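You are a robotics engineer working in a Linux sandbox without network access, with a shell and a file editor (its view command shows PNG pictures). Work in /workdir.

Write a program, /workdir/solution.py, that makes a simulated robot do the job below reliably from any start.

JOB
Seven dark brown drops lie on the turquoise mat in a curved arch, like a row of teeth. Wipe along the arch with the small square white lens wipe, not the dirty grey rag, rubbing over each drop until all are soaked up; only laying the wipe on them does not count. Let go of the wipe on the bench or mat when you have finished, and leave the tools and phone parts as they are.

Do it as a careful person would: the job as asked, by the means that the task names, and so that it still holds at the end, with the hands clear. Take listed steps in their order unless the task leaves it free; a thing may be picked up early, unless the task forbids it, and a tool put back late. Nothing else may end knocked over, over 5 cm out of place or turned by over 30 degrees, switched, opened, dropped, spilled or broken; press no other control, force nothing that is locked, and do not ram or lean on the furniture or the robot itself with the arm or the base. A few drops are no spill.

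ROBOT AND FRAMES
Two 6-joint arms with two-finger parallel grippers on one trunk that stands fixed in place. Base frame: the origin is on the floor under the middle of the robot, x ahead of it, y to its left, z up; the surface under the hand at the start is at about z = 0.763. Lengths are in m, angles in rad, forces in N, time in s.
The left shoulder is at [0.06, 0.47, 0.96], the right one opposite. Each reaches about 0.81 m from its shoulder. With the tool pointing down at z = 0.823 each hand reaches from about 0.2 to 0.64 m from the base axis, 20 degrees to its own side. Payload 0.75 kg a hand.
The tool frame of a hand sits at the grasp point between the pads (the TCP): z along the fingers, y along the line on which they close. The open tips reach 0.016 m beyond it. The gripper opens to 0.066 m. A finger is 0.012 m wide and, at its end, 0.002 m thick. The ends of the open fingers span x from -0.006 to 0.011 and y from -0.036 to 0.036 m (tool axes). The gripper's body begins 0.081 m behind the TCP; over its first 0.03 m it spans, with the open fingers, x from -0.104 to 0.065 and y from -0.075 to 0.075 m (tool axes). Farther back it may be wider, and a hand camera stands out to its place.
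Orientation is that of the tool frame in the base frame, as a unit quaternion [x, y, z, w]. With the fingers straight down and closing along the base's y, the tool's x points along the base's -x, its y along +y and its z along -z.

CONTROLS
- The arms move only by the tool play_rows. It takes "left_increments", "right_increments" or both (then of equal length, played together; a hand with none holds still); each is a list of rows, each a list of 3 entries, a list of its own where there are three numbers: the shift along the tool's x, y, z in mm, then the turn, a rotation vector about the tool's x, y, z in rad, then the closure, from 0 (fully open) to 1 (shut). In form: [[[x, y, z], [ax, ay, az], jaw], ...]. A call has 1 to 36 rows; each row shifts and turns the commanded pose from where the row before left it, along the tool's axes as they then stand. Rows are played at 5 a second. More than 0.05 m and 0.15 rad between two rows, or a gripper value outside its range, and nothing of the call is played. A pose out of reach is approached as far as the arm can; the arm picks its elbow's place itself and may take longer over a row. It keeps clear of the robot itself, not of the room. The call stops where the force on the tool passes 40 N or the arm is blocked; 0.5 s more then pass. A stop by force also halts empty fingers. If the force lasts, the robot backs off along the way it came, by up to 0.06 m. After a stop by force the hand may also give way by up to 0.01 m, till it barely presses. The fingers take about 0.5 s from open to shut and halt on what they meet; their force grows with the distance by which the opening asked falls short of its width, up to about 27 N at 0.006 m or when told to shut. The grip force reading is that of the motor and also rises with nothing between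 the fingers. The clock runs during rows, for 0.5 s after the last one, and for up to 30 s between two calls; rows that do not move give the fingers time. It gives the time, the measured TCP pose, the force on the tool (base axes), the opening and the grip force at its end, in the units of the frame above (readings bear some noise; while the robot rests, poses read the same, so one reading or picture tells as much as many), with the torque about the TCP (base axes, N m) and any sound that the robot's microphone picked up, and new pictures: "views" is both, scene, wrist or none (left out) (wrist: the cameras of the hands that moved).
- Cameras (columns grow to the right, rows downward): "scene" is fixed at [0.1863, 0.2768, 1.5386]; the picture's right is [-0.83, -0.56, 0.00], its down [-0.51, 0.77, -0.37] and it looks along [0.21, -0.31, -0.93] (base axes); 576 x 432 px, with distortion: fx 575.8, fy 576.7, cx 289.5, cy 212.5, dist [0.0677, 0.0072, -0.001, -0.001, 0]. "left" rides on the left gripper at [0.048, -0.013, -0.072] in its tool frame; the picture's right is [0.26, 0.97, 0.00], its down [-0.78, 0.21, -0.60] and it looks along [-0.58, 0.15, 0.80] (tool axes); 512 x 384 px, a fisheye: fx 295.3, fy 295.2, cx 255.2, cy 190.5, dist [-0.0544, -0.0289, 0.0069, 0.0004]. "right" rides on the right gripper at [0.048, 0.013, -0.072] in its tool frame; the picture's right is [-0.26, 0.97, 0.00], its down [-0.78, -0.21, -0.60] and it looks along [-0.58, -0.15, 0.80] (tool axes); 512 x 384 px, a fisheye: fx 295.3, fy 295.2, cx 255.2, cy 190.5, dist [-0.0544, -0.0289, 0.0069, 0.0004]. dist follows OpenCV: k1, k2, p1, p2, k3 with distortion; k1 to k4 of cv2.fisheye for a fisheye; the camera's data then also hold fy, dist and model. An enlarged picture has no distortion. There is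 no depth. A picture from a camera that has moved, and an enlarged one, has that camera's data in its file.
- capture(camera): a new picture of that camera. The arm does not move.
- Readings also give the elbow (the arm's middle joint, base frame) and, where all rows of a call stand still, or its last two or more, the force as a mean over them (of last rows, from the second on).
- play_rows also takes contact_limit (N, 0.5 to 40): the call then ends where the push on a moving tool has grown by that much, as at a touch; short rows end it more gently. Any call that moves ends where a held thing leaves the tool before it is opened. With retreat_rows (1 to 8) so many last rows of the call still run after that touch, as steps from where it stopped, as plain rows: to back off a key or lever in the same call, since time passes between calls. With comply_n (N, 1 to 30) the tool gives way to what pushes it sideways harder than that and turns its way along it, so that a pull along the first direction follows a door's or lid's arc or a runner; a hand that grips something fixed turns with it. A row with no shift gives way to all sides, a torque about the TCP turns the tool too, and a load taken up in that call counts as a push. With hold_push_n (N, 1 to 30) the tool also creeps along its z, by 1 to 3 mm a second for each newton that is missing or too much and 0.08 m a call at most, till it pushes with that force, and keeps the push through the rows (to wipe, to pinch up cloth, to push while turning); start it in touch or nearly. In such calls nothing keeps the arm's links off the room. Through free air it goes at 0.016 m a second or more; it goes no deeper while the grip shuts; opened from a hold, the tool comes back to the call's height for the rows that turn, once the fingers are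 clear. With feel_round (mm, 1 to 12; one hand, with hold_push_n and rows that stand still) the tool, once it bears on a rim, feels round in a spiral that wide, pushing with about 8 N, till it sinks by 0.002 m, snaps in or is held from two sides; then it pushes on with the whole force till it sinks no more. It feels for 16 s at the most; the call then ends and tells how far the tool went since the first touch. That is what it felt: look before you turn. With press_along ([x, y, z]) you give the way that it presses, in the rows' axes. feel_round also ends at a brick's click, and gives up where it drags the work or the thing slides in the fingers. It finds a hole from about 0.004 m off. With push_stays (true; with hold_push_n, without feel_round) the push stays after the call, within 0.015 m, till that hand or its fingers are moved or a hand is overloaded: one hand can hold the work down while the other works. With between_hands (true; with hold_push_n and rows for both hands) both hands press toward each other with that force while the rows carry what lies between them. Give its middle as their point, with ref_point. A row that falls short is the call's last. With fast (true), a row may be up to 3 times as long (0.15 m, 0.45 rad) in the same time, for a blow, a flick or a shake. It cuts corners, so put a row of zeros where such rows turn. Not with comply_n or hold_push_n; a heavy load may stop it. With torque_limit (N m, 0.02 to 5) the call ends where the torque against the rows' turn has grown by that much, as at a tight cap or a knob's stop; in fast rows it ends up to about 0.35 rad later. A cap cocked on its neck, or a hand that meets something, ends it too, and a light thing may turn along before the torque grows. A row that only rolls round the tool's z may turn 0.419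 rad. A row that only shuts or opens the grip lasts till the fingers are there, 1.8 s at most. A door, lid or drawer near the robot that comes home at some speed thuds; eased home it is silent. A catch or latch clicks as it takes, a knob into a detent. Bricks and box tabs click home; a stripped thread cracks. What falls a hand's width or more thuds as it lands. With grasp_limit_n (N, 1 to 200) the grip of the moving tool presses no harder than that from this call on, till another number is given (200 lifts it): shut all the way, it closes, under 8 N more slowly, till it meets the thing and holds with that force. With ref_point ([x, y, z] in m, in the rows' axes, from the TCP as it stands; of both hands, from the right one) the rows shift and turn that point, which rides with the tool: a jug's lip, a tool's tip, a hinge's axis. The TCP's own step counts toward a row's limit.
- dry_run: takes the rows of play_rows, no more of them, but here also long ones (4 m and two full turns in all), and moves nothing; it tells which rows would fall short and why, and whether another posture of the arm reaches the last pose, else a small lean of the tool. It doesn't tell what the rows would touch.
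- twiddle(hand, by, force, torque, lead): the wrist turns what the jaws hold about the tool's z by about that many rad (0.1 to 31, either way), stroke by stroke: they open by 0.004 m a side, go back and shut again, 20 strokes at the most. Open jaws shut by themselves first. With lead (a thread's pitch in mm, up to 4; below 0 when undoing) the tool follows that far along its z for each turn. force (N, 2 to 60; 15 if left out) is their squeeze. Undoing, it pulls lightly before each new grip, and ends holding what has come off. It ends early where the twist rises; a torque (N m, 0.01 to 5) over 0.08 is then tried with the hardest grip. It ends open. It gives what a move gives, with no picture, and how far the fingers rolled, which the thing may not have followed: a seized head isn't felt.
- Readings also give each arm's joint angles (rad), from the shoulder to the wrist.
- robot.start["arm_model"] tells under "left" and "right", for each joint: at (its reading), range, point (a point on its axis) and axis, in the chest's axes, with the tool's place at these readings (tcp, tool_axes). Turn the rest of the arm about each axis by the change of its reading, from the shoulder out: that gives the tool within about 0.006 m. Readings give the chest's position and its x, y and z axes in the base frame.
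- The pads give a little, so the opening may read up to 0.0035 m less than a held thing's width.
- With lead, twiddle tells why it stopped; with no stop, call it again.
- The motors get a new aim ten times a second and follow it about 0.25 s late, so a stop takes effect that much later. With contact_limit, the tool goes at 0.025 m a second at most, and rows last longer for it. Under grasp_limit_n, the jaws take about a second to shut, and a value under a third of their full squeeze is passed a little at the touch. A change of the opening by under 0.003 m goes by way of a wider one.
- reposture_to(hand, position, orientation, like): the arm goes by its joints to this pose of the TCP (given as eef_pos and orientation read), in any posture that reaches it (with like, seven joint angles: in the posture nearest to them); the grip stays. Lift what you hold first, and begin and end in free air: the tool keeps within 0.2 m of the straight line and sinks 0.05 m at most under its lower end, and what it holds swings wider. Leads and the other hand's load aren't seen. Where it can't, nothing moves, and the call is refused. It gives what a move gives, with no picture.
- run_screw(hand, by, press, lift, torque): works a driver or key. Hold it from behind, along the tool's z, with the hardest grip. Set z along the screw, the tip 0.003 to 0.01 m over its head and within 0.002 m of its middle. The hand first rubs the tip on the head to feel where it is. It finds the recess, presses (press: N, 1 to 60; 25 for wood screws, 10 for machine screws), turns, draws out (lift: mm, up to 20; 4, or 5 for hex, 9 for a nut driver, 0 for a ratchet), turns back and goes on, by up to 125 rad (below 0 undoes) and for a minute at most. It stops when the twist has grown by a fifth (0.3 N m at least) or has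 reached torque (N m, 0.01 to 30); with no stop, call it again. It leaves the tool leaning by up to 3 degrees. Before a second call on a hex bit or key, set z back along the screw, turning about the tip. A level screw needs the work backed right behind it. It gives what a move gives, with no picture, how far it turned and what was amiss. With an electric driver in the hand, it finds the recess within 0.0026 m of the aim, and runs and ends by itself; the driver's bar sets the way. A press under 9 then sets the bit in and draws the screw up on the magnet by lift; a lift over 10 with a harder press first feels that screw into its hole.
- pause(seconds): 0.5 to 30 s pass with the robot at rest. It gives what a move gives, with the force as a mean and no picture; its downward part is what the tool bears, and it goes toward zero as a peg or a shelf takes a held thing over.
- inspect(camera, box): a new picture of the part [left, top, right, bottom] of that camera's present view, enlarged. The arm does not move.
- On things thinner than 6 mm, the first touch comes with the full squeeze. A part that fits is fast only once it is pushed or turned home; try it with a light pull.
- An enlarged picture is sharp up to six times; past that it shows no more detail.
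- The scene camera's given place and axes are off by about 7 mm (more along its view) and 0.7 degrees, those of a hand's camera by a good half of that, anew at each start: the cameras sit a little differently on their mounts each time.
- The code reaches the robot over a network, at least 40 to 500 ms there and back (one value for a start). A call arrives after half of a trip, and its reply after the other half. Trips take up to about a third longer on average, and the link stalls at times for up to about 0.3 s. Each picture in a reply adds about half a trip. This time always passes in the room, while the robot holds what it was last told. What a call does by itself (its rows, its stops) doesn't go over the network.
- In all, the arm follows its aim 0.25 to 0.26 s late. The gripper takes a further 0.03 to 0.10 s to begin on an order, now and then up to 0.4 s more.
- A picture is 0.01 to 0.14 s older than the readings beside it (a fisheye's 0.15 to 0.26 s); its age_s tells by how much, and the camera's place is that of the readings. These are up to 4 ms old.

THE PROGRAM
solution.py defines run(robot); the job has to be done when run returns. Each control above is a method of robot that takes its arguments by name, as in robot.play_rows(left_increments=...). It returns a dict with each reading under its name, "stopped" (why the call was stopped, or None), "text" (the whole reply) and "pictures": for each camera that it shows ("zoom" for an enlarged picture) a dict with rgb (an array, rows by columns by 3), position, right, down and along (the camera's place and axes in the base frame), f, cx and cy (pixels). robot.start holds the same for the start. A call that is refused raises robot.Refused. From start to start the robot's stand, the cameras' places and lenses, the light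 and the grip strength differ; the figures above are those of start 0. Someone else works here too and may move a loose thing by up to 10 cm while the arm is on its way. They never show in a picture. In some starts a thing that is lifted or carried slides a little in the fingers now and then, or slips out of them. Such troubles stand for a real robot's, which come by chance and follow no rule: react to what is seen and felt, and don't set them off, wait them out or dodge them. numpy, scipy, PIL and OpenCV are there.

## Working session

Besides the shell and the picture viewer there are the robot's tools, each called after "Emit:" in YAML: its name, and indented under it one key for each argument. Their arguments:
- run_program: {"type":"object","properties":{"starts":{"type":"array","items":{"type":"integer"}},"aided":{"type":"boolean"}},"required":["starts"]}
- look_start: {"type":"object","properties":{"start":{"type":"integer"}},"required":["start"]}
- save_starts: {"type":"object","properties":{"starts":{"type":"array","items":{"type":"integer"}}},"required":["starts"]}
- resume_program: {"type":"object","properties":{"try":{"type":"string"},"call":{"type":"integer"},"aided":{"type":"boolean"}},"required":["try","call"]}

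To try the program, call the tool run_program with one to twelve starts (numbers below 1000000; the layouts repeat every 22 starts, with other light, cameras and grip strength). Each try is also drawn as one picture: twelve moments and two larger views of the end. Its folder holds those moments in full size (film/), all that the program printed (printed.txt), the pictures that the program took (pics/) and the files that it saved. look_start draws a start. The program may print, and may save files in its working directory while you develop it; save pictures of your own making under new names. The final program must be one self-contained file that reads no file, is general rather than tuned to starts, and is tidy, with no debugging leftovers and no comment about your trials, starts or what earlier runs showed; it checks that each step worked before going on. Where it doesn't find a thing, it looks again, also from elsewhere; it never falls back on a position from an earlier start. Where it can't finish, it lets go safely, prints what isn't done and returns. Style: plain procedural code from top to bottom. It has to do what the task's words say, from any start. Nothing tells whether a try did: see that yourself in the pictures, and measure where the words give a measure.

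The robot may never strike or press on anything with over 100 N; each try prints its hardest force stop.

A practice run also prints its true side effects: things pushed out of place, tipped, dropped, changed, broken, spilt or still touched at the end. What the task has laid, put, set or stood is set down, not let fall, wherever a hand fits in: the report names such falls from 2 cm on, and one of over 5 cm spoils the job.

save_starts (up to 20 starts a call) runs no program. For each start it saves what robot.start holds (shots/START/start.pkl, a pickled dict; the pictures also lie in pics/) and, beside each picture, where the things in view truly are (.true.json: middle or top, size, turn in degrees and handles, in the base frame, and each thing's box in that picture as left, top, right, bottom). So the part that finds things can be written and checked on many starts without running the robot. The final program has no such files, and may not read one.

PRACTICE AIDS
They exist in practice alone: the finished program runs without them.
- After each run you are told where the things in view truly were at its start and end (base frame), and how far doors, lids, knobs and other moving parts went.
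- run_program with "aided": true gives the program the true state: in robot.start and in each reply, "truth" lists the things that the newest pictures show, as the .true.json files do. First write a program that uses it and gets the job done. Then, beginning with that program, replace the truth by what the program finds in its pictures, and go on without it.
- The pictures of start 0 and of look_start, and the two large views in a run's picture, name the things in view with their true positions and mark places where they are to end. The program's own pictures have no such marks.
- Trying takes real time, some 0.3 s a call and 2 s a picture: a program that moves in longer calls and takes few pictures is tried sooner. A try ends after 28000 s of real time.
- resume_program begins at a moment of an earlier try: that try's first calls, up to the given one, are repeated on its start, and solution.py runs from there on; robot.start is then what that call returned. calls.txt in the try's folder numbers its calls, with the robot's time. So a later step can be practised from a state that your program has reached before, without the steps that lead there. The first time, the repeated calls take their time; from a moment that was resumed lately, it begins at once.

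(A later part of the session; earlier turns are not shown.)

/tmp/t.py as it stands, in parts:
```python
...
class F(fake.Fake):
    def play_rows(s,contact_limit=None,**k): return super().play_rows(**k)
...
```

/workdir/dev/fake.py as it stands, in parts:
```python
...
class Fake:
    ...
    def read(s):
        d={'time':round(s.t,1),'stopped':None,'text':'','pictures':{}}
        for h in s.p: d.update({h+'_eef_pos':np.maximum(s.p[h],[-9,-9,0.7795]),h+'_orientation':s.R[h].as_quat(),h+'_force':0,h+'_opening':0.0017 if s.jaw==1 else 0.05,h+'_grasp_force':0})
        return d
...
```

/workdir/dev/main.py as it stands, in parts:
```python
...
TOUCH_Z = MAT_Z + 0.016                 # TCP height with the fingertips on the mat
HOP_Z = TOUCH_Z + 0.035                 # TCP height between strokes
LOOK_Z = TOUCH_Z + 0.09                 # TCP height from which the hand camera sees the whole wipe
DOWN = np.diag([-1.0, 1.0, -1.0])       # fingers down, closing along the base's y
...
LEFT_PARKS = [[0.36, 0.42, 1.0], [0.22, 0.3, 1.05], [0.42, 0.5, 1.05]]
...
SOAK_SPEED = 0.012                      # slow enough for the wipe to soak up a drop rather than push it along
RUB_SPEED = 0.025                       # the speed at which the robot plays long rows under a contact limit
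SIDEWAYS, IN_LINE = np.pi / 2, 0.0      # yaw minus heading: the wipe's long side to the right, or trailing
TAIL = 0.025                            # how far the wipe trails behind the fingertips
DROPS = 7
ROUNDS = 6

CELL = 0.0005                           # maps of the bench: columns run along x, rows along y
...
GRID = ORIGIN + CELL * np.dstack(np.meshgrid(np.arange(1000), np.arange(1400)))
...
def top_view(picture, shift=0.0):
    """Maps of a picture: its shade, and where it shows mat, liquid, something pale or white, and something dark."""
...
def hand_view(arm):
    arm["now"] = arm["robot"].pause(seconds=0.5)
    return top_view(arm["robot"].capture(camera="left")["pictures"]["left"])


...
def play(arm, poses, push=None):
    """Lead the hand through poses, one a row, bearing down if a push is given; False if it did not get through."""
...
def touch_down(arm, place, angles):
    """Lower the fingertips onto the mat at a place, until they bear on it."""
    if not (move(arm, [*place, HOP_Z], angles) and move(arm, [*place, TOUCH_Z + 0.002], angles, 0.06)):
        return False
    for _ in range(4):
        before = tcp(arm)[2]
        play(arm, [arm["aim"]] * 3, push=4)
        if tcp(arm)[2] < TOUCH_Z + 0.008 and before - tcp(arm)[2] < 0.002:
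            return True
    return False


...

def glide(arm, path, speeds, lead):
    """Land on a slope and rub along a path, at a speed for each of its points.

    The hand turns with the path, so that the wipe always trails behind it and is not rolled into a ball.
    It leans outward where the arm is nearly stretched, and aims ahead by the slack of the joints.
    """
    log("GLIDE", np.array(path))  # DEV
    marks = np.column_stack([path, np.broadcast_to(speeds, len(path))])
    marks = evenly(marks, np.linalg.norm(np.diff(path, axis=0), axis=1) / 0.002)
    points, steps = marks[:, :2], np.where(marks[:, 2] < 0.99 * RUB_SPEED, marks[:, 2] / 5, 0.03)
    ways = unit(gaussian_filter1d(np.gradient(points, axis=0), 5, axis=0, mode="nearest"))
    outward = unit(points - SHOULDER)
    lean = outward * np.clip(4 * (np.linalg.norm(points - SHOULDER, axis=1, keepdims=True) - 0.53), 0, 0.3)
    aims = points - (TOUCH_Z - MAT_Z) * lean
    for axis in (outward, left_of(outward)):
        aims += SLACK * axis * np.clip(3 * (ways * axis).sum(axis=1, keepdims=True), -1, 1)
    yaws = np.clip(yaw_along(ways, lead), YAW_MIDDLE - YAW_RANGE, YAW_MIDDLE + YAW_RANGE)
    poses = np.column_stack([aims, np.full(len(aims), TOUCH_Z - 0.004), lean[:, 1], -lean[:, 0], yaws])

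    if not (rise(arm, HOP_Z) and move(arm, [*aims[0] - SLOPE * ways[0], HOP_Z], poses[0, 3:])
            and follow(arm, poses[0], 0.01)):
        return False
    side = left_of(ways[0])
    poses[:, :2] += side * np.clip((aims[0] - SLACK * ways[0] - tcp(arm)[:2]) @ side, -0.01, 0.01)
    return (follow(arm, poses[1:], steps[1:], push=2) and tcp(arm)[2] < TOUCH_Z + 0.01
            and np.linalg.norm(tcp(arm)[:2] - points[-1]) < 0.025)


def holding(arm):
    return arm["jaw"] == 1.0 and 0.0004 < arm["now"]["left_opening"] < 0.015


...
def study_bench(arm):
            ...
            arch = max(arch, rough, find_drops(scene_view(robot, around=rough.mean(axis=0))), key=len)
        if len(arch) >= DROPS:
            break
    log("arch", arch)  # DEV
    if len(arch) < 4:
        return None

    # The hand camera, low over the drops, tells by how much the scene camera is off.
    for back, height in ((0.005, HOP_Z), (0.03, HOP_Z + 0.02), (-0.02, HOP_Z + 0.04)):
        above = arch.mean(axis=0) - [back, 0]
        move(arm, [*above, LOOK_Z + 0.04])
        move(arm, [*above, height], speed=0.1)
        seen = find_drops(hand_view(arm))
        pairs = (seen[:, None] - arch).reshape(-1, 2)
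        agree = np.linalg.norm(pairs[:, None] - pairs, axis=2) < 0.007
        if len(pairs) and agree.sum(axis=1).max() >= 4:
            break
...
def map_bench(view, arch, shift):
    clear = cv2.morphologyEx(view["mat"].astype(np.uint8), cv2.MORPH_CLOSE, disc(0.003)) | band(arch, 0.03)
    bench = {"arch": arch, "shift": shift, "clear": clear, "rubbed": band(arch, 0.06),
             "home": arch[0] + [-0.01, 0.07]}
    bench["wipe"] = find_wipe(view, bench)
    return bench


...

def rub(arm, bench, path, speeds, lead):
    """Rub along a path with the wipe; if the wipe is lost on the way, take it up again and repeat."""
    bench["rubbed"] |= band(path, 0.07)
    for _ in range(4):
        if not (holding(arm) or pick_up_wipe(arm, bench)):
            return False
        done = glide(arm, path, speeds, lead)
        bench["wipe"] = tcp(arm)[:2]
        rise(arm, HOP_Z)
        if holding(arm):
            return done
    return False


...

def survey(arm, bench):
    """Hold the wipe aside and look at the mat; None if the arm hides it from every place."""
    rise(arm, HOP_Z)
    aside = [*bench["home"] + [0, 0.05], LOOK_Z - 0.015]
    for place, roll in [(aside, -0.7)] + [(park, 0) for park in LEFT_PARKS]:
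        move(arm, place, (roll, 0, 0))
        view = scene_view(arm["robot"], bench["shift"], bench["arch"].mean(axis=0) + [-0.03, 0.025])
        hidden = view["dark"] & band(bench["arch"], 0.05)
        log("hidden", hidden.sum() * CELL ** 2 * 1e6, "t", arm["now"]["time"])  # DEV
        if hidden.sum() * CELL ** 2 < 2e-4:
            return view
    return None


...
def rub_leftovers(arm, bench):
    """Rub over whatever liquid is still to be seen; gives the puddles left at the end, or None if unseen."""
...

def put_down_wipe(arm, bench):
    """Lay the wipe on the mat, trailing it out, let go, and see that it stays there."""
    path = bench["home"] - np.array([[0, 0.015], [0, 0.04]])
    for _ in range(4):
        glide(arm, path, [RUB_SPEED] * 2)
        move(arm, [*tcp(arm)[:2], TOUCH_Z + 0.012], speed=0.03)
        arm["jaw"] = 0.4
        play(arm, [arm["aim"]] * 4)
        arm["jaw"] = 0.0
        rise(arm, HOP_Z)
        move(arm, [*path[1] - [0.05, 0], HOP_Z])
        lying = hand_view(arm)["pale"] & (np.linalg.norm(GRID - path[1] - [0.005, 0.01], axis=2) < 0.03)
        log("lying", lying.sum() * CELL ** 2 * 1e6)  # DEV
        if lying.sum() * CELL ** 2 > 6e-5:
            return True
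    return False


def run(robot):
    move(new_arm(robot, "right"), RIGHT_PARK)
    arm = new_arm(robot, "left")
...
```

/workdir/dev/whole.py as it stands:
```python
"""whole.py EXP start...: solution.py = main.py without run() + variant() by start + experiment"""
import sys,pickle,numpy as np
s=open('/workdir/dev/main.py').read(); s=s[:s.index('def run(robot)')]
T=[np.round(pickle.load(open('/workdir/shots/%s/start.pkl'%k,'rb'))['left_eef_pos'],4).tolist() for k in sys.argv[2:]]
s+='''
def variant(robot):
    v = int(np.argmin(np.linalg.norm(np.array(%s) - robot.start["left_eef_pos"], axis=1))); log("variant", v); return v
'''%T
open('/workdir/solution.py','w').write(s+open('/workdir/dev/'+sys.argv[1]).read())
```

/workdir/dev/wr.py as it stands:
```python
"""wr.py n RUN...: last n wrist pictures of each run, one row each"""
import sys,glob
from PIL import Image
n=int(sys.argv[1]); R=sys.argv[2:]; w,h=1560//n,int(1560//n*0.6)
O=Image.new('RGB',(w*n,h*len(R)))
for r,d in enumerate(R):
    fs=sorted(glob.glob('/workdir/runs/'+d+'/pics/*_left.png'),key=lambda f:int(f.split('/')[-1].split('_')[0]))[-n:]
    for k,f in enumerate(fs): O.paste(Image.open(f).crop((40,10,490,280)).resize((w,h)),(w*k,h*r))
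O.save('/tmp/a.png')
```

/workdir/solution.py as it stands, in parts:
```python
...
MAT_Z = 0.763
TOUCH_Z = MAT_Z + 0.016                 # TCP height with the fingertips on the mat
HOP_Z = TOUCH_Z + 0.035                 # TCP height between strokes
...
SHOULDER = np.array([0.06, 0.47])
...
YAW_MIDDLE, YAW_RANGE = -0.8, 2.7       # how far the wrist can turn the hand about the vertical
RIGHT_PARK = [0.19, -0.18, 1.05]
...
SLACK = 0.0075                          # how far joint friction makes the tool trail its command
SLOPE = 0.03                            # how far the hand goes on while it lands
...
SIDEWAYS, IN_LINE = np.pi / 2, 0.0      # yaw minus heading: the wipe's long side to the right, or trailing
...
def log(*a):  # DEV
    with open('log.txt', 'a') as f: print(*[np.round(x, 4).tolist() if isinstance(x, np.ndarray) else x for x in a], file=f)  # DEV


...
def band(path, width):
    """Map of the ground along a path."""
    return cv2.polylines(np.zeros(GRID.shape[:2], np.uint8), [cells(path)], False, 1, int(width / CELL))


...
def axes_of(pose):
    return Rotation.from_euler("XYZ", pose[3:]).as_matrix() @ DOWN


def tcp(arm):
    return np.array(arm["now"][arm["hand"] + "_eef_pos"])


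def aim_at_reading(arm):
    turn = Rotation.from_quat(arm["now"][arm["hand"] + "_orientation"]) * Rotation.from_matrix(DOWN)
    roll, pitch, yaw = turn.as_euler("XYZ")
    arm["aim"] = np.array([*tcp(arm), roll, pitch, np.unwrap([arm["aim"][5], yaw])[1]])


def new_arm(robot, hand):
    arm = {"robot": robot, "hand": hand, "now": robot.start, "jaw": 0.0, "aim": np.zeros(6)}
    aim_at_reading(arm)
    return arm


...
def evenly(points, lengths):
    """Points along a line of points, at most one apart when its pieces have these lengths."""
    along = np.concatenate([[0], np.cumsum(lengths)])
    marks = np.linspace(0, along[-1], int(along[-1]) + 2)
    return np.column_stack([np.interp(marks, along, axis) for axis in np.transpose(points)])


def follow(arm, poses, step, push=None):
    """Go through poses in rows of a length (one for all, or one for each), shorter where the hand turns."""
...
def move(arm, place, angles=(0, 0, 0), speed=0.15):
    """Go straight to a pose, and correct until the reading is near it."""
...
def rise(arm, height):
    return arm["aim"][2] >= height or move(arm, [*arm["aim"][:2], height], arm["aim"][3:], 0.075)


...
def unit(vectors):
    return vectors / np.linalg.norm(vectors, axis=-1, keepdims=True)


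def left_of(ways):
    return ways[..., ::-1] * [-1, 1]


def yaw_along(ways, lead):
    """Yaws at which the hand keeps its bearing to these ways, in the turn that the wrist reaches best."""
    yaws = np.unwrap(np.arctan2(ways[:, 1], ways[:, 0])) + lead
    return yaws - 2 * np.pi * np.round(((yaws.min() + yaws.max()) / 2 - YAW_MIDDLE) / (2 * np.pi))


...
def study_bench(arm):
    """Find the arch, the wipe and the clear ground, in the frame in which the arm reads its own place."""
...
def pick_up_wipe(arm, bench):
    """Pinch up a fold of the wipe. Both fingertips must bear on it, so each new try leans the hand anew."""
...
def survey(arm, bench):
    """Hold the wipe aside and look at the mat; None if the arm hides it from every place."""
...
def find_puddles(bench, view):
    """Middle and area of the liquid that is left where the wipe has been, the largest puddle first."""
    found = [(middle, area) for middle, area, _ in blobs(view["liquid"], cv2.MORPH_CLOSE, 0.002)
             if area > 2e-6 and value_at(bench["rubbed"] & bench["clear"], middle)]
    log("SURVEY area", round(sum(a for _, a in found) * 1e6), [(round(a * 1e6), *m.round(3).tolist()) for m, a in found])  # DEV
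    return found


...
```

View /tmp/a.png

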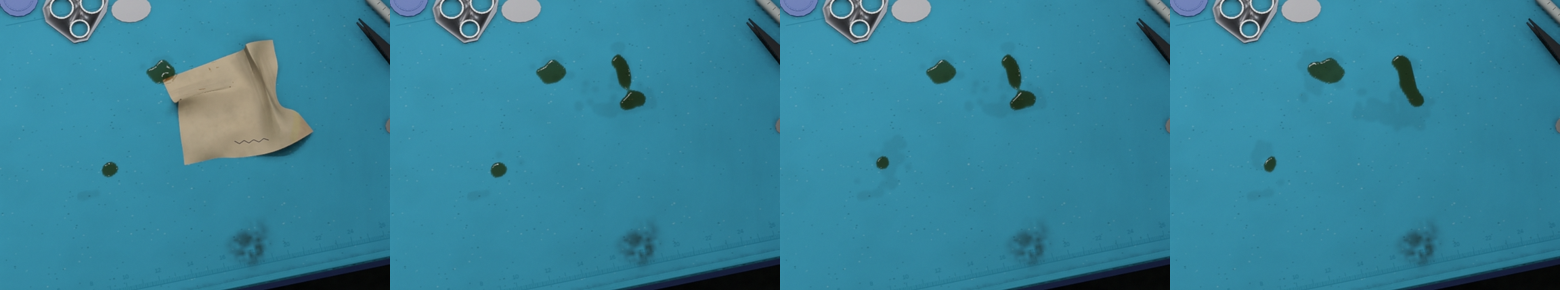

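```bash
cd /workdir; cat > dev/k1.py <<'E'
def stroke(arm, path, speed, height=-0.004, lead=SIDEWAYS, yaw=None, dwell=0, off=True):
    """one call where it fits: land on a slope, go along the path, take off"""
    path = np.array(path); log("GLIDE", path)
    points = evenly(path, np.linalg.norm(np.diff(path, axis=0), axis=1) / 0.002)
    ways = unit(gaussian_filter1d(np.gradient(points, axis=0), 5, axis=0, mode="nearest"))
    outward = unit(points - SHOULDER)
    lean = outward * np.clip(4 * (np.linalg.norm(points - SHOULDER, axis=1, keepdims=True) - 0.53), 0, 0.3)
    aims = points - (TOUCH_Z - MAT_Z) * lean
    for axis in (outward, left_of(outward)):
        aims += SLACK * axis * np.clip(3 * (ways * axis).sum(axis=1, keepdims=True), -1, 1)
    yaws = np.clip(yaw_along(ways, lead), YAW_MIDDLE - YAW_RANGE, YAW_MIDDLE + YAW_RANGE) if yaw is None else np.full(len(aims), yaw)
    z = TOUCH_Z + height + 0.004 - 0.005 * np.clip(3 * (ways * outward).sum(axis=1), -1, 1)
    poses = np.column_stack([aims, z, lean[:, 1], -lean[:, 0], yaws])
    rise(arm, HOP_Z); move(arm, [*aims[0] - SLOPE * ways[0], HOP_Z], poses[0, 3:]); follow(arm, poses[0], 0.01)
    side = left_of(ways[0])
    poses[:, :2] += side * np.clip((aims[0] - SLACK * ways[0] - tcp(arm)[:2]) @ side, -0.01, 0.01)
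    P = np.vstack([arm["aim"], poses[1:]]); c = np.diff(P, axis=0); fast = speed > 0.03
    rows = evenly(P, np.maximum(np.linalg.norm(c[:, :2], axis=1) / (speed / 5), np.linalg.norm(c[:, 3:], axis=1) / (0.42 if fast else 0.135)))[1:]
    rows = np.vstack([rows] + [rows[-1]] * dwell + [rows[-1] + [0, 0, h, 0, 0, 0] for h in (0.02, 0.04)])
    for part in np.split(rows, range(len(rows) % 36 or 36, len(rows), 36)):
        R = []
        for pose in part:
            axes = axes_of(arm["aim"])
            R.append([(1000 * (pose - arm["aim"])[:3] @ axes).tolist(), Rotation.from_matrix(axes.T @ axes_of(pose)).as_rotvec().tolist(), arm["jaw"]])
            arm["aim"] = pose
        t0 = arm["now"]["time"]
        arm["now"] = n = arm["robot"].play_rows(left_increments=R, views="none", **({"fast": True} if fast else {}))
        log("SWEEP", len(R), "rows", round(n["time"] - t0, 1), "s", tcp(arm), (n["stopped"] or "")[:70], "REACH" if "out of reach" in n["text"] else "", n["left_opening"])
        if n["stopped"] or "out of reach" in n["text"]:
            aim_at_reading(arm); break
    rise(arm, HOP_Z)
def frame(bench):
    arch = bench["arch"]; across = unit(arch[0] - arch[-1])
    return arch, across, left_of(across)
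def arc(middle, radius, a, b, u, v):
    t = np.radians(np.linspace(a, b, 7))[:, None]
    return middle + radius * (np.cos(t) * u + np.sin(t) * v)
def loop(bench, offset, lane, end=0.08, back=None, r=0.025):
    arch, across, inward = frame(bench)
    line = arch + offset * unit(arch - (arch[0] + arch[-1]) / 2)
    path = [line[0] + 0.025 * inward, *line, *arc(line[-1] + (lane - r + 0.001) * inward + r * across, r, 0, 90, -across, inward)]
    if back is None:
        return np.array(path + [arch[0] + lane * inward + end * across])
    r = (back - lane) / 2
    return np.array(path + [*arc(arch[0] + (lane + r) * inward + (end - r) * across, r, 0, 180, -inward, across), arch[-1] + back * inward - 0.02 * across])
def soak(arm, bench, rounds=2):
    arch, across, inward = frame(bench)
    for k in range(rounds + 1):
        puddles = find_puddles(bench, survey(arm, bench))
        if k == 0: arm["robot"].capture(camera="left")
        if k == rounds or not puddles: break
        for p, area in puddles[:7]:
            way = inward if p[0] > arch[:, 0].max() - 0.02 else unit(across - 0.2 * inward) if p[1] < arch[0, 1] + 0.04 else unit(-across - 0.2 * inward)
            if p[0] > arch[:, 0].max() - 0.02: way = unit(0.5 * inward - across)
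            stroke(arm, [p - 0.012 * way, p + 0.018 * way], 0.012, dwell=5 + int(area * 1e5))
E
cat dev/k1.py > dev/x16.py; cat >> dev/x16.py <<'E'
def run(robot):
    v = variant(robot)
    move(new_arm(robot, "right"), RIGHT_PARK)
    arm = new_arm(robot, "left"); bench = study_bench(arm)
    if not pick_up_wipe(arm, bench): return
    arch, across, inward = frame(bench); bench["rubbed"] |= band(loop(bench, 0, 0.03, 0.1), 0.14)
    if v == 0: stroke(arm, loop(bench, 0, 0.05), 0.11, 0)
    if v == 1: stroke(arm, loop(bench, 0, 0.028, back=0.06), 0.14, 0)
    if v == 2:
        m = arch.mean(axis=0) + 0.002 * inward
        stroke(arm, [m - 0.075 * across, m + 0.08 * across, *arc(m + 0.115 * across + 0.045 * inward, 0.03, 0, 180, -inward, across), arch[-1] + 0.05 * inward - 0.02 * across], 0.2, 0, yaw=0.0)
    if v == 3: stroke(arm, loop(bench, 0, 0.05), 0.055, 0)
    soak(arm, bench, 1)
E
python dev/whole.py x16.py 1 4 10 13; python -c "import ast;ast.parse(open('solution.py').read())"
```

```text
(no output)
```

Emit:
run_program:
  starts: [1,4,10,13]

```text
start 1: the program ran to its end; ended at 144 s after 59 calls; force stops 0; side effects: wipe is still touched; picture: runs/037_start1/film.png
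truly, at the start (base frame, m): lens wipe middle [0.34, 0.24, 0.764], its own corners [[0.315, 0.292, 0.767], [0.293, 0.207, 0.763], [0.365, 0.189, 0.764], [0.386, 0.274, 0.766]], 100% lying open; steel spatula middle [0.308, -0.054, 0.765], turned 54.0 degrees; black tweezers arm middle [0.346, -0.049, 0.767], turned to 3.0 degrees (shut 3.0, open 0.0); black tweezers middle [0.353, -0.045, 0.764], turned 29.0 degrees; glue syringe plunger middle [0.367, -0.057, 0.766], slid to 0.0 (shut 0.0, open 0.019); glue syringe middle [0.399, -0.039, 0.766], turned -150.0 degrees; glue crumb middle [0.297, -0.119, 0.764], turned -90.0 degrees; steel spudger middle [0.392, -0.08, 0.766], turned 23.0 degrees; tape scrap middle [0.44, -0.014, 0.763], turned -90.0 degrees; flux syringe plunger middle [0.337, -0.14, 0.766], slid to 0.0 (shut 0.0, open 0.019); flux syringe middle [0.374, -0.129, 0.766], turned -164.0 degrees; crumpled tape middle [0.469, 0.019, 0.773], turned -91.0 degrees; memory card middle [0.461, 0.066, 0.763], turned -90.0 degrees; plastic disc middle [0.441, 0.12, 0.763], turned -90.0 degrees; spray pump middle [0.585, 0.427, 0.924], slid to -0.0 (shut 0.0, open 0.006); thermal pad middle [0.479, 0.072, 0.768], turned -90.0 degrees
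truly, at the end (base frame, m): lens wipe middle [0.32, 0.275, 0.827], its own corners [[0.311, 0.282, 0.809], [0.309, 0.279, 0.82], [0.329, 0.279, 0.841], [0.325, 0.273, 0.809]], 9% lying open; film tab middle [0.347, 0.336, 0.76], turned -90.0 degrees; toothbrush head middle [0.423, 0.244, 0.769], turned -43.0 degrees; backlight panel middle [0.376, 0.375, 0.761], turned -177.0 degrees; open phone frame middle [0.385, 0.378, 0.765], turned 179.0 degrees; new screen middle [0.392, 0.38, 0.769], turned -178.0 degrees; lens ring middle [0.469, 0.263, 0.764], turned -90.0 degrees; circuit strip middle [0.466, 0.233, 0.763], turned -90.0 degrees; round pry pick middle [0.463, 0.188, 0.764], turned -90.0 degrees; tape wad middle [0.291, 0.442, 0.761], turned -90.0 degrees; camera bezel middle [0.447, 0.154, 0.764], turned -90.0 degrees; warranty label middle [0.496, 0.234, 0.763], turned -90.0 degrees; connector cover middle [0.499, 0.249, 0.763], turned -90.0 degrees; earthing clip middle [0.495, 0.216, 0.766], turned -90.0 degrees; antenna strip middle [0.489, 0.2, 0.763], turned -90.0 degrees; plastic shim middle [0.47, 0.168, 0.764], turned -90.0 degrees
truly, parts that move: black tweezers arm turns from 3 (shut) to 0 (open) degrees: 3 at the start, 3 to 3 on the way, 3 at the end; glue syringe plunger slides from 0 (shut) to 19 (open) mm: 0 at the start, 0 to 0 on the way, 0 at the end; flux syringe plunger slides from 0 (shut) to 19 (open) mm: 0 at the start, 0 to 0 on the way, 0 at the end; spray pump slides from 0 (shut) to 6 (open) mm: -0 at the start, -0 to -0 on the way, -0 at the end; laminator lid turns from 0 (shut) to 100 (open) degrees: -0 at the start, -0 to -0 on the way, -0 at the end; three key slides from 0 (shut) to 1 (open) mm: -0 at the start, -0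 to -0 on the way, -0 at the end; six key slides from 0 (shut) to 1 (open) mm: -0 at the start, -0 to -0 on the way, -0 at the end; nine key slides from 0 (shut) to 1 (open) mm: -0 at the start, -0 to -0 on the way, -0 at the end

start 4: the program ran to its end; ended at 134 s after 63 calls; force stops 0; side effects: wipe is still touched; picture: runs/037_start4/film.png
truly, at the start (base frame, m): lens wipe middle [0.34, 0.24, 0.764], its own corners [[0.315, 0.292, 0.767], [0.293, 0.206, 0.763], [0.365, 0.189, 0.764], [0.386, 0.274, 0.766]], 100% lying open; laminator lid middle [0.386, 0.602, 0.861], turned to -0.0 degrees (shut 0.0, open 100.0); spray pump middle [0.585, 0.427, 0.924], slid to -0.0 (shut 0.0, open 0.006); laminator power switch middle [0.247, 0.575, 0.809], turned to -12.0 degrees (shut -12.0, open 12.0); vacuum laminator middle [0.385, 0.602, 0.806], turned -90.0 degrees; tape wad middle [0.291, 0.442, 0.761], turned -90.0 degrees; contact strip middle [0.294, 0.427, 0.76], turned -90.0 degrees; steel spatula middle [0.308, -0.054, 0.765], turned 54.0 degrees; contact strip middle [0.288, 0.429, 0.76], turned -90.0 degrees; black tweezers arm middle [0.346, -0.049, 0.767], turned to 3.0 degrees (shut 3.0, open 0.0); new screen middle [0.393, 0.38, 0.769], turned -178.0 degrees; black tweezers middle [0.353, -0.045, 0.764], turned 29.0 degrees; laminator start button middle [0.251, 0.62, 0.81], slid to -0.0 (shut 0.0, open 0.002); open phone frame middle [0.385, 0.378, 0.765], turned 179.0 degrees; glue syringe plunger middle [0.367, -0.058, 0.766], slid to 0.0 (shut 0.0, open 0.019); backlight panel middle [0.377, 0.375, 0.761], turned -177.0 degrees
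truly, at the end (base frame, m): lens wipe middle [0.339, 0.285, 0.824], its own corners [[0.326, 0.285, 0.802], [0.325, 0.285, 0.802], [0.351, 0.281, 0.825], [0.349, 0.289, 0.81]], 10% lying open; film tab middle [0.347, 0.336, 0.76], turned -90.0 degrees; side key middle [0.397, 0.287, 0.766], turned -90.0 degrees; charging port flex middle [0.434, 0.266, 0.766], turned -118.0 degrees; backlight panel middle [0.377, 0.375, 0.761], turned -177.0 degrees; new screen middle [0.393, 0.38, 0.769], turned -178.0 degrees; open phone frame middle [0.385, 0.378, 0.765], turned 179.0 degrees; frame clip middle [0.441, 0.277, 0.765], turned -90.0 degrees; toothbrush head middle [0.423, 0.244, 0.769], turned -43.0 degrees; lens ring middle [0.469, 0.263, 0.764], turned -90.0 degrees; circuit strip middle [0.466, 0.233, 0.763], turned -90.0 degrees; contact strip middle [0.294, 0.427, 0.76], turned -90.0 degrees; contact strip middle [0.288, 0.429, 0.76], turned -90.0 degrees; tape wad middle [0.291, 0.442, 0.761], turned -90.0 degrees; round pry pick middle [0.463, 0.188, 0.764], turned -90.0 degrees; connector cover middle [0.499, 0.249, 0.763], turned -90.0 degrees
truly, parts that move: laminator lid turns from 0 (shut) to 100 (open) degrees: -0 at the start, -0 to -0 on the way, -0 at the end; spray pump slides from 0 (shut) to 6 (open) mm: -0 at the start, -0 to -0 on the way, -0 at the end; laminator power switch turns from -12 (shut) to 12 (open) degrees: -12 at the start, -12 to -12 on the way, -12 at the end; black tweezers arm turns from 3 (shut) to 0 (open) degrees: 3 at the start, 3 to 3 on the way, 3 at the end; laminator start button slides from 0 (shut) to 2 (open) mm: -0 at the start, -0 to -0 on the way, -0 at the end; glue syringe plunger slides from 0 (shut)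 to 19 (open) mm: 0 at the start, 0 to 0 on the way, 0 at the end; nine key slides from 0 (shut) to 1 (open) mm: -0 at the start, -0 to -0 on the way, -0 at the end; six key slides from 0 (shut) to 1 (open) mm: -0 at the start, -0 to -0 on the way, -0 at the end

start 10: the program ran to its end; ended at 150 s after 76 calls; force stops 0; side effects: wipe is still touched; picture: runs/037_start10/film.png
truly, at the start (base frame, m): lens wipe middle [0.34, 0.24, 0.764], its own corners [[0.315, 0.292, 0.767], [0.293, 0.206, 0.763], [0.365, 0.189, 0.764], [0.386, 0.274, 0.766]], 100% lying open; laminator lid middle [0.386, 0.602, 0.861], turned to -0.0 degrees (shut 0.0, open 100.0); steel spatula middle [0.308, -0.054, 0.765], turned 54.0 degrees; black tweezers arm middle [0.346, -0.049, 0.767], turned to 3.0 degrees (shut 3.0, open 0.0); black tweezers middle [0.353, -0.045, 0.764], turned 29.0 degrees; glue syringe plunger middle [0.367, -0.058, 0.766], slid to 0.0 (shut 0.0, open 0.019); glue syringe middle [0.399, -0.039, 0.766], turned -150.0 degrees; vacuum laminator middle [0.385, 0.602, 0.806], turned -90.0 degrees; laminator power switch middle [0.247, 0.575, 0.809], turned to -12.0 degrees (shut -12.0, open 12.0); tape wad middle [0.291, 0.442, 0.761], turned -90.0 degrees; new screen middle [0.393, 0.38, 0.769], turned -178.0 degrees; glue crumb middle [0.297, -0.119, 0.764], turned -90.0 degrees; steel spudger middle [0.392, -0.08, 0.766], turned 23.0 degrees; open phone frame middle [0.385, 0.378, 0.765], turned 179.0 degrees; tape scrap middle [0.44, -0.014, 0.763], turned -90.0 degrees; backlight panel middle [0.377, 0.375, 0.761], turned -177.0 degrees
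truly, at the end (base frame, m): lens wipe middle [0.346, 0.273, 0.832], its own corners [[0.333, 0.273, 0.849], [0.345, 0.278, 0.813], [0.342, 0.278, 0.815], [0.367, 0.277, 0.842]], 6% lying open; film tab middle [0.347, 0.336, 0.76], turned -90.0 degrees; charging port flex middle [0.434, 0.266, 0.766], turned -118.0 degrees; toothbrush head middle [0.423, 0.244, 0.769], turned -43.0 degrees; frame clip middle [0.441, 0.277, 0.765], turned -90.0 degrees; backlight panel middle [0.377, 0.375, 0.761], turned -177.0 degrees; new screen middle [0.393, 0.38, 0.769], turned -178.0 degrees; open phone frame middle [0.385, 0.378, 0.765], turned 179.0 degrees; lens ring middle [0.469, 0.263, 0.764], turned -90.0 degrees; circuit strip middle [0.466, 0.233, 0.763], turned -90.0 degrees; round pry pick middle [0.463, 0.188, 0.764], turned -90.0 degrees; connector cover middle [0.499, 0.249, 0.763], turned -90.0 degrees; warranty label middle [0.496, 0.234, 0.763], turned -90.0 degrees; earthing clip middle [0.496, 0.216, 0.766], turned -90.0 degrees; camera bezel middle [0.447, 0.154, 0.764], turned -90.0 degrees; antenna strip middle [0.489, 0.2, 0.763], turned -90.0 degrees
truly, parts that move: laminator lid turns from 0 (shut) to 100 (open) degrees: -0 at the start, -0 to -0 on the way, -0 at the end; black tweezers arm turns from 3 (shut) to 0 (open) degrees: 3 at the start, 3 to 3 on the way, 3 at the end; glue syringe plunger slides from 0 (shut) to 19 (open) mm: 0 at the start, 0 to 0 on the way, 0 at the end; laminator power switch turns from -12 (shut) to 12 (open) degrees: -12 at the start, -12 to -12 on the way, -12 at the end; spray pump slides from 0 (shut) to 6 (open) mm: -0 at the start, -0 to -0 on the way, -0 at the end

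start 13: the program ran to its end; ended at 131 s after 55 calls; force stops 0; side effects: wipe is still touched; picture: runs/037_start13/film.png
truly, at the start (base frame, m): lens wipe middle [0.34, 0.24, 0.764], its own corners [[0.315, 0.292, 0.767], [0.293, 0.206, 0.763], [0.365, 0.189, 0.764], [0.386, 0.274, 0.766]], 100% lying open; laminator lid middle [0.386, 0.602, 0.861], turned to -0.0 degrees (shut 0.0, open 100.0); black tweezers arm middle [0.346, -0.049, 0.767], turned to 3.0 degrees (shut 3.0, open 0.0); glue syringe plunger middle [0.367, -0.058, 0.766], slid to 0.0 (shut 0.0, open 0.019); glue syringe middle [0.399, -0.039, 0.766], turned -150.0 degrees; black tweezers middle [0.353, -0.045, 0.764], turned 29.0 degrees; steel spatula middle [0.308, -0.054, 0.765], turned 54.0 degrees; steel spudger middle [0.392, -0.08, 0.766], turned 23.0 degrees; tape scrap middle [0.44, -0.014, 0.763], turned -90.0 degrees; crumpled tape middle [0.469, 0.019, 0.773], turned -91.0 degrees; polariser film middle [0.478, -0.028, 0.769], turned -90.0 degrees; flux syringe middle [0.374, -0.129, 0.766], turned -164.0 degrees; vacuum laminator middle [0.385, 0.602, 0.806], turned -90.0 degrees; glue crumb middle [0.297, -0.119, 0.764], turned -90.0 degrees; laminator power switch middle [0.247, 0.575, 0.809], turned to -12.0 degrees (shut -12.0, open 12.0); flux syringe plunger middle [0.337, -0.14, 0.766], slid to 0.0 (shut 0.0, open 0.019)
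truly, at the end (base frame, m): lens wipe middle [0.326, 0.272, 0.823], its own corners [[0.319, 0.278, 0.803], [0.322, 0.272, 0.814], [0.337, 0.269, 0.82], [0.338, 0.268, 0.819]], 6% lying open; film tab middle [0.347, 0.336, 0.76], turned -90.0 degrees; side key middle [0.397, 0.287, 0.766], turned -90.0 degrees; charging port flex middle [0.434, 0.266, 0.766], turned -118.0 degrees; toothbrush head middle [0.423, 0.244, 0.769], turned -43.0 degrees; backlight panel middle [0.377, 0.375, 0.761], turned -177.0 degrees; frame clip middle [0.441, 0.277, 0.765], turned -90.0 degrees; open phone frame middle [0.385, 0.378, 0.765], turned 179.0 degrees; new screen middle [0.393, 0.38, 0.769], turned -178.0 degrees; lens ring middle [0.469, 0.263, 0.764], turned -90.0 degrees; circuit strip middle [0.466, 0.233, 0.763], turned -90.0 degrees; round pry pick middle [0.463, 0.188, 0.764], turned -90.0 degrees; tape wad middle [0.291, 0.442, 0.761], turned -90.0 degrees; warranty label middle [0.496, 0.234, 0.763], turned -90.0 degrees; connector cover middle [0.499, 0.249, 0.763], turned -90.0 degrees; camera bezel middle [0.447, 0.154, 0.764], turned -90.0 degrees
truly, parts that move: laminator lid turns from 0 (shut) to 100 (open) degrees: -0 at the start, -0 to -0 on the way, -0 at the end; black tweezers arm turns from 3 (shut) to 0 (open) degrees: 3 at the start, 3 to 3 on the way, 3 at the end; glue syringe plunger slides from 0 (shut) to 19 (open) mm: 0 at the start, 0 to 0 on the way, 0 at the end; laminator power switch turns from -12 (shut) to 12 (open) degrees: -12 at the start, -12 to -12 on the way, -12 at the end; flux syringe plunger slides from 0 (shut) to 19 (open) mm: 0 at the start, 0 to 0 on the way, 0 at the end; spray pump slides from 0 (shut) to 6 (open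) mm: -0 at the start, -0 to -0 on the way, -0 at the end; laminator start button slides from 0 (shut) to 2 (open) mm: -0 at the start, -0 to -0 on the way, -0 at the end; nine key slides from 0 (shut) to 1 (open) mm: -0 at the start, -0 to -0 on the way, -0 at the end
```

```bash
cd /workdir; for s in 1 4 10 13; do echo "== $s"; grep -E "PINCH|SURVEY" runs/037_start$s/log.txt | cut -c1-260; grep SWEEP runs/037_start$s/log.txt | head -1; done; python dev/ov.py 037_start1:1: 037_start4:1: 037_start10:1: 037_start13:1: | grep start; python dev/wr.py 1 037_start1 037_start4 037_start10 037_start13; python -c "
from PIL import Image
a=Image.open('/tmp/a.png'); o=Image.open('/tmp/o.png')
for k in range(4): o.paste(a.crop((0,936*k,1560,936*(k+1))).resize((260,156)),(1040+260*(k%2),640+160*(k//2)))
o.save('/tmp/o.png')"
```

```text
== 1
PINCH 0 False 0.0001 19.9
PINCH -0.05 True 0.0018 8.5
SURVEY area 1119 [(259, 0.389, 0.14), (240, 0.399, 0.113), (233, 0.373, 0.065), (173, 0.387, 0.094), (170, 0.343, 0.07), (42, 0.367, 0.163)]
SURVEY area 630 [(358, 0.379, 0.063), (148, 0.396, 0.115), (102, 0.346, 0.09), (22, 0.385, 0.095)]
SWEEP 23 rows 5.2 s [0.2931, 0.2559, 0.8208]   0.0021
== 4
PINCH 0 False 0.0 20.1
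PINCH -0.05 False 0.0 22.3
PINCH 0.05 True 0.0017 5.0
SURVEY area 1172 [(781, 0.398, 0.14), (174, 0.381, 0.075), (165, 0.351, 0.086), (52, 0.383, 0.17)]
SURVEY area 241 [(74, 0.388, 0.074), (57, 0.406, 0.188), (53, 0.4, 0.15), (33, 0.402, 0.124), (24, 0.392, 0.163)]
SWEEP 32 rows 7.0 s [0.29, 0.048, 0.7982]   0.0017
== 10
PINCH 0 False 0.0002 17.0
PINCH -0.05 False 0.0 18.0
PINCH 0.05 False 0.0 12.1
PINCH -0.09 True 0.0018 24.2
SURVEY area 1091 [(726, 0.398, 0.125), (142, 0.381, 0.153), (142, 0.35, 0.159), (42, 0.366, 0.052), (40, 0.355, 0.063)]
SURVEY area 597 [(216, 0.396, 0.138), (124, 0.374, 0.069), (122, 0.349, 0.158), (101, 0.404, 0.115), (33, 0.385, 0.158)]
SWEEP 15 rows 3.6 s [0.3002, 0.0415, 0.8014]   0.0018
== 13
PINCH 0 False 0.0 22.1
PINCH -0.05 True 0.0017 27.3
SURVEY area 602 [(238, 0.4, 0.114), (167, 0.376, 0.061), (153, 0.389, 0.136), (35, 0.308, 0.093), (9, 0.4, 0.135)]
SURVEY area 220 [(108, 0.377, 0.059), (78, 0.398, 0.114), (20, 0.383, 0.134), (12, 0.399, 0.048), (3, 0.312, 0.123)]
SWEEP 4 rows 1.4 s [0.3718, 0.1544, 0.7816]   0.0016
/037_start1/1 n 6 area 1138 aOD 1116 near sites 1116
/037_start1/2 n 4 area 635 aOD 576 near sites 473
/037_start4/1 n 4 area 1344 aOD 1294 near sites 1294
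/037_start4/2 n 5 area 301 aOD 250 near sites 173
037_start10/1 n 5 area 1120 aOD 1045 near sites 1005
037_start10/2 n 5 area 617 aOD 483 near sites 483
037_start13/1 n 5 area 681 aOD 584 near sites 546
037_start13/2 n 7 area 270 aOD 208 near sites 198
```

View /tmp/o.png

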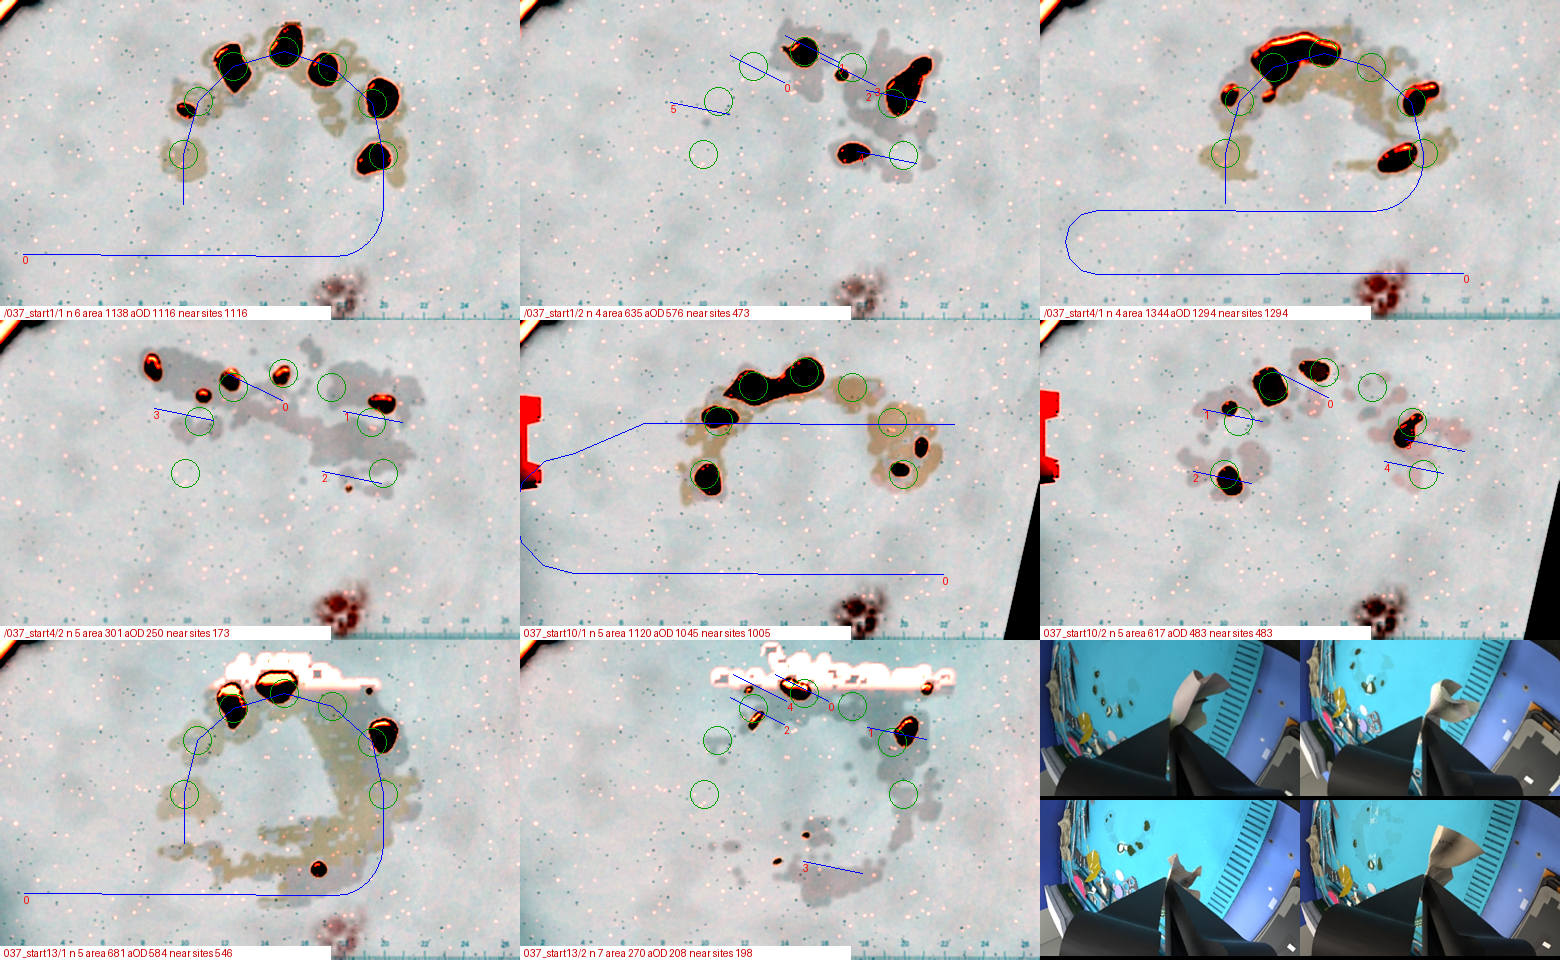

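```bash
cd /workdir; cp dev/main.py dev/main_v4.py; python - <<'E'
s=open('dev/main.py').read()
def rep(a,b,n=1):
    global s
    assert s.count(a)>=1,a
    s=s.replace(a,b)
def cut(a,b,new):
    global s
    i=s.index(a); j=s.index(b,i) if b else len(s)
    s=s[:i]+new+s[j:]
rep('''HOP_Z = TOUCH_Z + 0.035                 # TCP height between strokes
''','''LOW_Z = TOUCH_Z + 0.035                 # TCP height from which the hand comes down on the mat
HOP_Z = TOUCH_Z + 0.055                 # TCP height at which the wipe hangs clear of the mat
''')
rep('''RUB_SPEED = 0.025                       # the speed at which the robot plays long rows under a contact limit
''','''LANE_SPEED = 0.025
RUB_SPEED = 0.05
RUB_HEIGHT = -0.004
''')
rep('''if not (move(arm, [*place, HOP_Z], angles) and''','''if not (move(arm, [*place, LOW_Z], angles) and''')
rep('''((0.005, HOP_Z), (0.03, HOP_Z + 0.02), (-0.02, HOP_Z + 0.04))''','''((0.005, LOW_Z), (0.03, LOW_Z + 0.02), (-0.02, LOW_Z + 0.04))''')
cut('def glide(','def holding(','''def glide(arm, path, speeds, lead, push=None):
    """Land on a slope and rub along a path, at a speed for each of its points, bearing down if a push is given.

    The hand turns with the path, so that the wipe always trails behind it and is not rolled into a ball.
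    It leans outward where the arm is nearly stretched, and aims ahead by the slack of the joints.
    """
    log("GLIDE", np.array(path))  # DEV
    marks = np.column_stack([path, np.broadcast_to(speeds, len(path))])
    marks = evenly(marks, np.linalg.norm(np.diff(path, axis=0), axis=1) / 0.002)
    points = marks[:, :2]
    ways = unit(gaussian_filter1d(np.gradient(points, axis=0), 5, axis=0, mode="nearest"))
    outward = unit(points - SHOULDER)
    lean = outward * np.clip(4 * (np.linalg.norm(points - SHOULDER, axis=1, keepdims=True) - 0.53), 0, 0.3)
    out, left = (np.clip(3 * (ways * axis).sum(axis=1, keepdims=True), -1, 1) for axis in (outward, left_of(outward)))
    aims = points - (TOUCH_Z - MAT_Z) * lean + SLACK * (out * outward + left * left_of(outward))
    yaws = np.clip(yaw_along(ways, lead), YAW_MIDDLE - YAW_RANGE, YAW_MIDDLE + YAW_RANGE)
    poses = np.column_stack([aims, TOUCH_Z + (-0.004 if push else RUB_HEIGHT) + 0.004 - 0.005 * out, lean[:, 1], -lean[:, 0], yaws])

    if not (rise(arm, HOP_Z) and move(arm, [*aims[0] - SLOPE * ways[0], HOP_Z], poses[0, 3:])
            and follow(arm, poses[0], 0.015)):
        return False
    side = left_of(ways[0])
    poses[:, :2] += side * np.clip((aims[0] - SLACK * ways[0] - tcp(arm)[:2]) @ side, -0.01, 0.01)
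    return follow(arm, poses[1:], marks[1:, 2] / 5, push) and np.linalg.norm(tcp(arm)[:2] - points[-1]) < 0.025


''')
rep('"home": arch[0] + [-0.01, 0.07]}','"home": arch[0] + [-0.02, 0.07]}')
cut('def rub(arm','def survey(','''def rub(arm, bench, path, speeds, lead, push=None):
    """Rub along a path with the wipe; if the wipe is lost on the way, take it up again and repeat."""
    bench["rubbed"] |= band(path, 0.08)
    for _ in range(4):
        if not (holding(arm) or pick_up_wipe(arm, bench)):
            return False
        done = glide(arm, path, speeds, lead, push)
        bench["wipe"] = tcp(arm)[:2]
        rise(arm, HOP_Z)
        if holding(arm):
            return done
    return False


def rub_arch(arm, bench):
    """Rub slowly over the drops from the left end of the arch to its right, and back along a lane before it."""
    arch = bench["arch"]
    across = unit(arch[0] - arch[-1])
    inward = left_of(across)
    line = arch + 0.002 * unit(arch - (arch[0] + arch[-1]) / 2)
    turn = np.radians([0, 30, 60, 90])[:, None]
    bend = line[-1] + 0.025 * ((1 + np.sin(turn)) * inward + (1 - np.cos(turn)) * across)
    path = np.array([line[0] + 0.025 * inward, *line, *bend, arch[0] + 0.05 * inward + 0.085 * across])
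    return rub(arm, bench, path, np.where(np.arange(len(path)) <= len(arch), SOAK_SPEED, LANE_SPEED), SIDEWAYS, push=2)


''')
rep('''aside = [*bench["home"] + [0, 0.05], LOOK_Z - 0.015]''','''aside = [*bench["home"] + [0.01, 0.05], LOOK_Z - 0.015]''')
cut('def put_down_wipe',None,'''def put_down_wipe(arm, bench):
    """Lay the wipe on the mat and let go; then see, from a little way off, that it has stayed there."""
    home = bench["home"]
    for _ in range(4):
        glide(arm, [home - [0.01, 0], home + [0.015, 0]], LANE_SPEED, IN_LINE)
        for arm["jaw"] in (0.8, 0.5):
            play(arm, [arm["aim"]] * 3)
        move(arm, [*home + [0.03, 0], TOUCH_Z + 0.015], speed=0.03)
        arm["jaw"] = 0.0
        move(arm, [*home + [0.045, 0], HOP_Z], speed=0.075)
        lying = hand_view(arm)["pale"] & bench["clear"] & (np.linalg.norm(GRID - home + [0.005, 0], axis=2) < 0.035)
        log("lying", lying.sum() * CELL ** 2 * 1e6)  # DEV
        if lying.sum() * CELL ** 2 > 6e-5:
            return True
    return False


def run(robot):
    pass
''')
open('dev/main.py','w').write(s)
E
cat > dev/x17.py <<'E'
def run(robot):
    global RUB_SPEED, RUB_HEIGHT
    RUB_SPEED, RUB_HEIGHT = [(0.025, -0.004), (0.06, -0.004), (0.06, 0.008), (0.14, 0.002)][variant(robot)]
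    move(new_arm(robot, "right"), RIGHT_PARK)
    arm = new_arm(robot, "left"); bench = study_bench(arm)
    if not pick_up_wipe(arm, bench): return
    bench["before"] = survey(arm, bench)
    log("arch rubbed", rub_arch(arm, bench))
    log("clean", rub_leftovers(arm, bench))
    RUB_HEIGHT = -0.004
    log("put down", put_down_wipe(arm, bench))
    rise(arm, LOOK_Z + 0.06)
    move(arm, LEFT_PARKS[0])
    robot.capture(camera="scene")
E
sed -i 's/^ROUNDS = 6/ROUNDS = 5/' dev/main.py; python dev/whole.py x17.py 1 4 10 13; python -c "import ast;ast.parse(open('solution.py').read())"; cat dev/fake.py | head -30; cat /tmp/t.py
```

```text
"""kinematic stand-in for the robot: checks row limits and control flow on a saved start"""
import sys,pickle,numpy as np,time
from scipy.spatial.transform import Rotation as R
sys.path.insert(0,'/workdir/dev'); import main as M, os
os.chdir('/tmp'); open('log.txt','w')
class Fake:
    class Refused(Exception): pass
    def __init__(s,n):
        s.start=pickle.load(open('/workdir/shots/%d/start.pkl'%n,'rb')); s.t=0; s.jaw=0; s.mx=0
        s.p={h:np.array(s.start[h+'_eef_pos']) for h in('left','right')}; s.R={h:R.from_quat(s.start[h+'_orientation']) for h in('left','right')}
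    def read(s):
        d={'time':round(s.t,1),'stopped':None,'text':'','pictures':{}}
        for h in s.p: d.update({h+'_eef_pos':np.maximum(s.p[h],[-9,-9,0.7795]),h+'_orientation':s.R[h].as_quat(),h+'_force':0,h+'_opening':0.0017 if s.jaw==1 else 0.05,h+'_grasp_force':0})
        return d
    def play_rows(s,views,hold_push_n=None,press_along=None,**k):
        (key,rows),=k.items(); h=key.split('_')[0]; assert 1<=len(rows)<=36
        for d,w,j in rows:
            assert np.linalg.norm(d)<=50 and np.linalg.norm(w)<=0.15,(d,w); s.mx=max(s.mx,np.linalg.norm(w))
            s.p[h]=s.p[h]+s.R[h].apply(d)/1000; s.R[h]=s.R[h]*R.from_rotvec(w); s.jaw=j
        if hold_push_n: s.p[h][2]=0.7695
        s.t+=0.2*len(rows)+0.8; return s.read()
    def pause(s,seconds): s.t+=seconds; return s.read()
if __name__=='__main__':
    for n in (0,):
        r=Fake(n); arm=M.new_arm(r,'left'); v=M.top_view(r.start['pictures']['scene'])
        import json
        arch=np.array([[0.3382,0.1657],[0.3641,0.1589],[0.3808,0.1412],[0.388,0.1162],[0.381,0.0926],[0.3636,0.0729],[0.3383,0.0669]])+[0.06,-0.055]
        b=M.map_bench(v,arch,np.zeros(2)); arm['jaw']=1.0; M.move(arm,[0.39,0.19,0.82])
        t=time.time(); print(M.rub_arch(arm,b),r.t)
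        seq=iter([[(arch[3],5e-5),(arch[5],3e-5),(arch[0]-[0.03,0],2e-5)],[]]); M.find_puddles=lambda a,b:next(seq)
import sys; sys.path.insert(0,'/workdir/dev')
import fake, main as M, numpy as np, time
class F(fake.Fake):
    def play_rows(s,contact_limit=None,**k): return super().play_rows(**k)
r=F(0); arm=M.new_arm(r,'left'); v=M.top_view(r.start['pictures']['scene'])
arch=np.array([[0.3382,0.1657],[0.3641,0.1589],[0.3808,0.1412],[0.388,0.1162],[0.381,0.0926],[0.3636,0.0729],[0.3383,0.0669]])+[0.06,-0.055]
b=M.map_bench(v,arch,np.zeros(2)); arm['jaw']=1.0; M.move(arm,[0.39,0.19,0.82])
M.survey=lambda a,b:v; M.ROUNDS=1
t=time.time(); print(M.rub_arch(arm,b),r.t); print(M.rub_leftovers(arm,b),r.t,r.mx,time.time()-t)
print(''.join(l[:130].rstrip()+'\n' for l in open('log.txt') if 'GLIDE' not in l))
```

```bash
cd /workdir; cat > /tmp/t.py <<'E'
import sys; sys.path.insert(0,'/workdir/dev')
import fake, main as M, numpy as np, time
r=fake.Fake(0); arm=M.new_arm(r,'left'); v=M.top_view(r.start['pictures']['scene'])
arch=np.array([[0.3382,0.1657],[0.3641,0.1589],[0.3808,0.1412],[0.388,0.1162],[0.381,0.0926],[0.3636,0.0729],[0.3383,0.0669]])+[0.06,-0.055]
b=M.map_bench(v,arch,np.zeros(2)); arm['jaw']=1.0; M.move(arm,[0.39,0.19,0.82]); b['before']=v
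M.survey=lambda a,b:v; M.ROUNDS=1; M.hand_view=lambda a:v
t=time.time(); print(M.rub_arch(arm,b),r.t); print(M.rub_leftovers(arm,b) is None,r.t,r.mx,time.time()-t); print(M.put_down_wipe(arm,b),r.t)
E
python /tmp/t.py
```

```text
True 38.4
False 72.6 0.13549929023282895 0.2345418930053711
True 87.4
```

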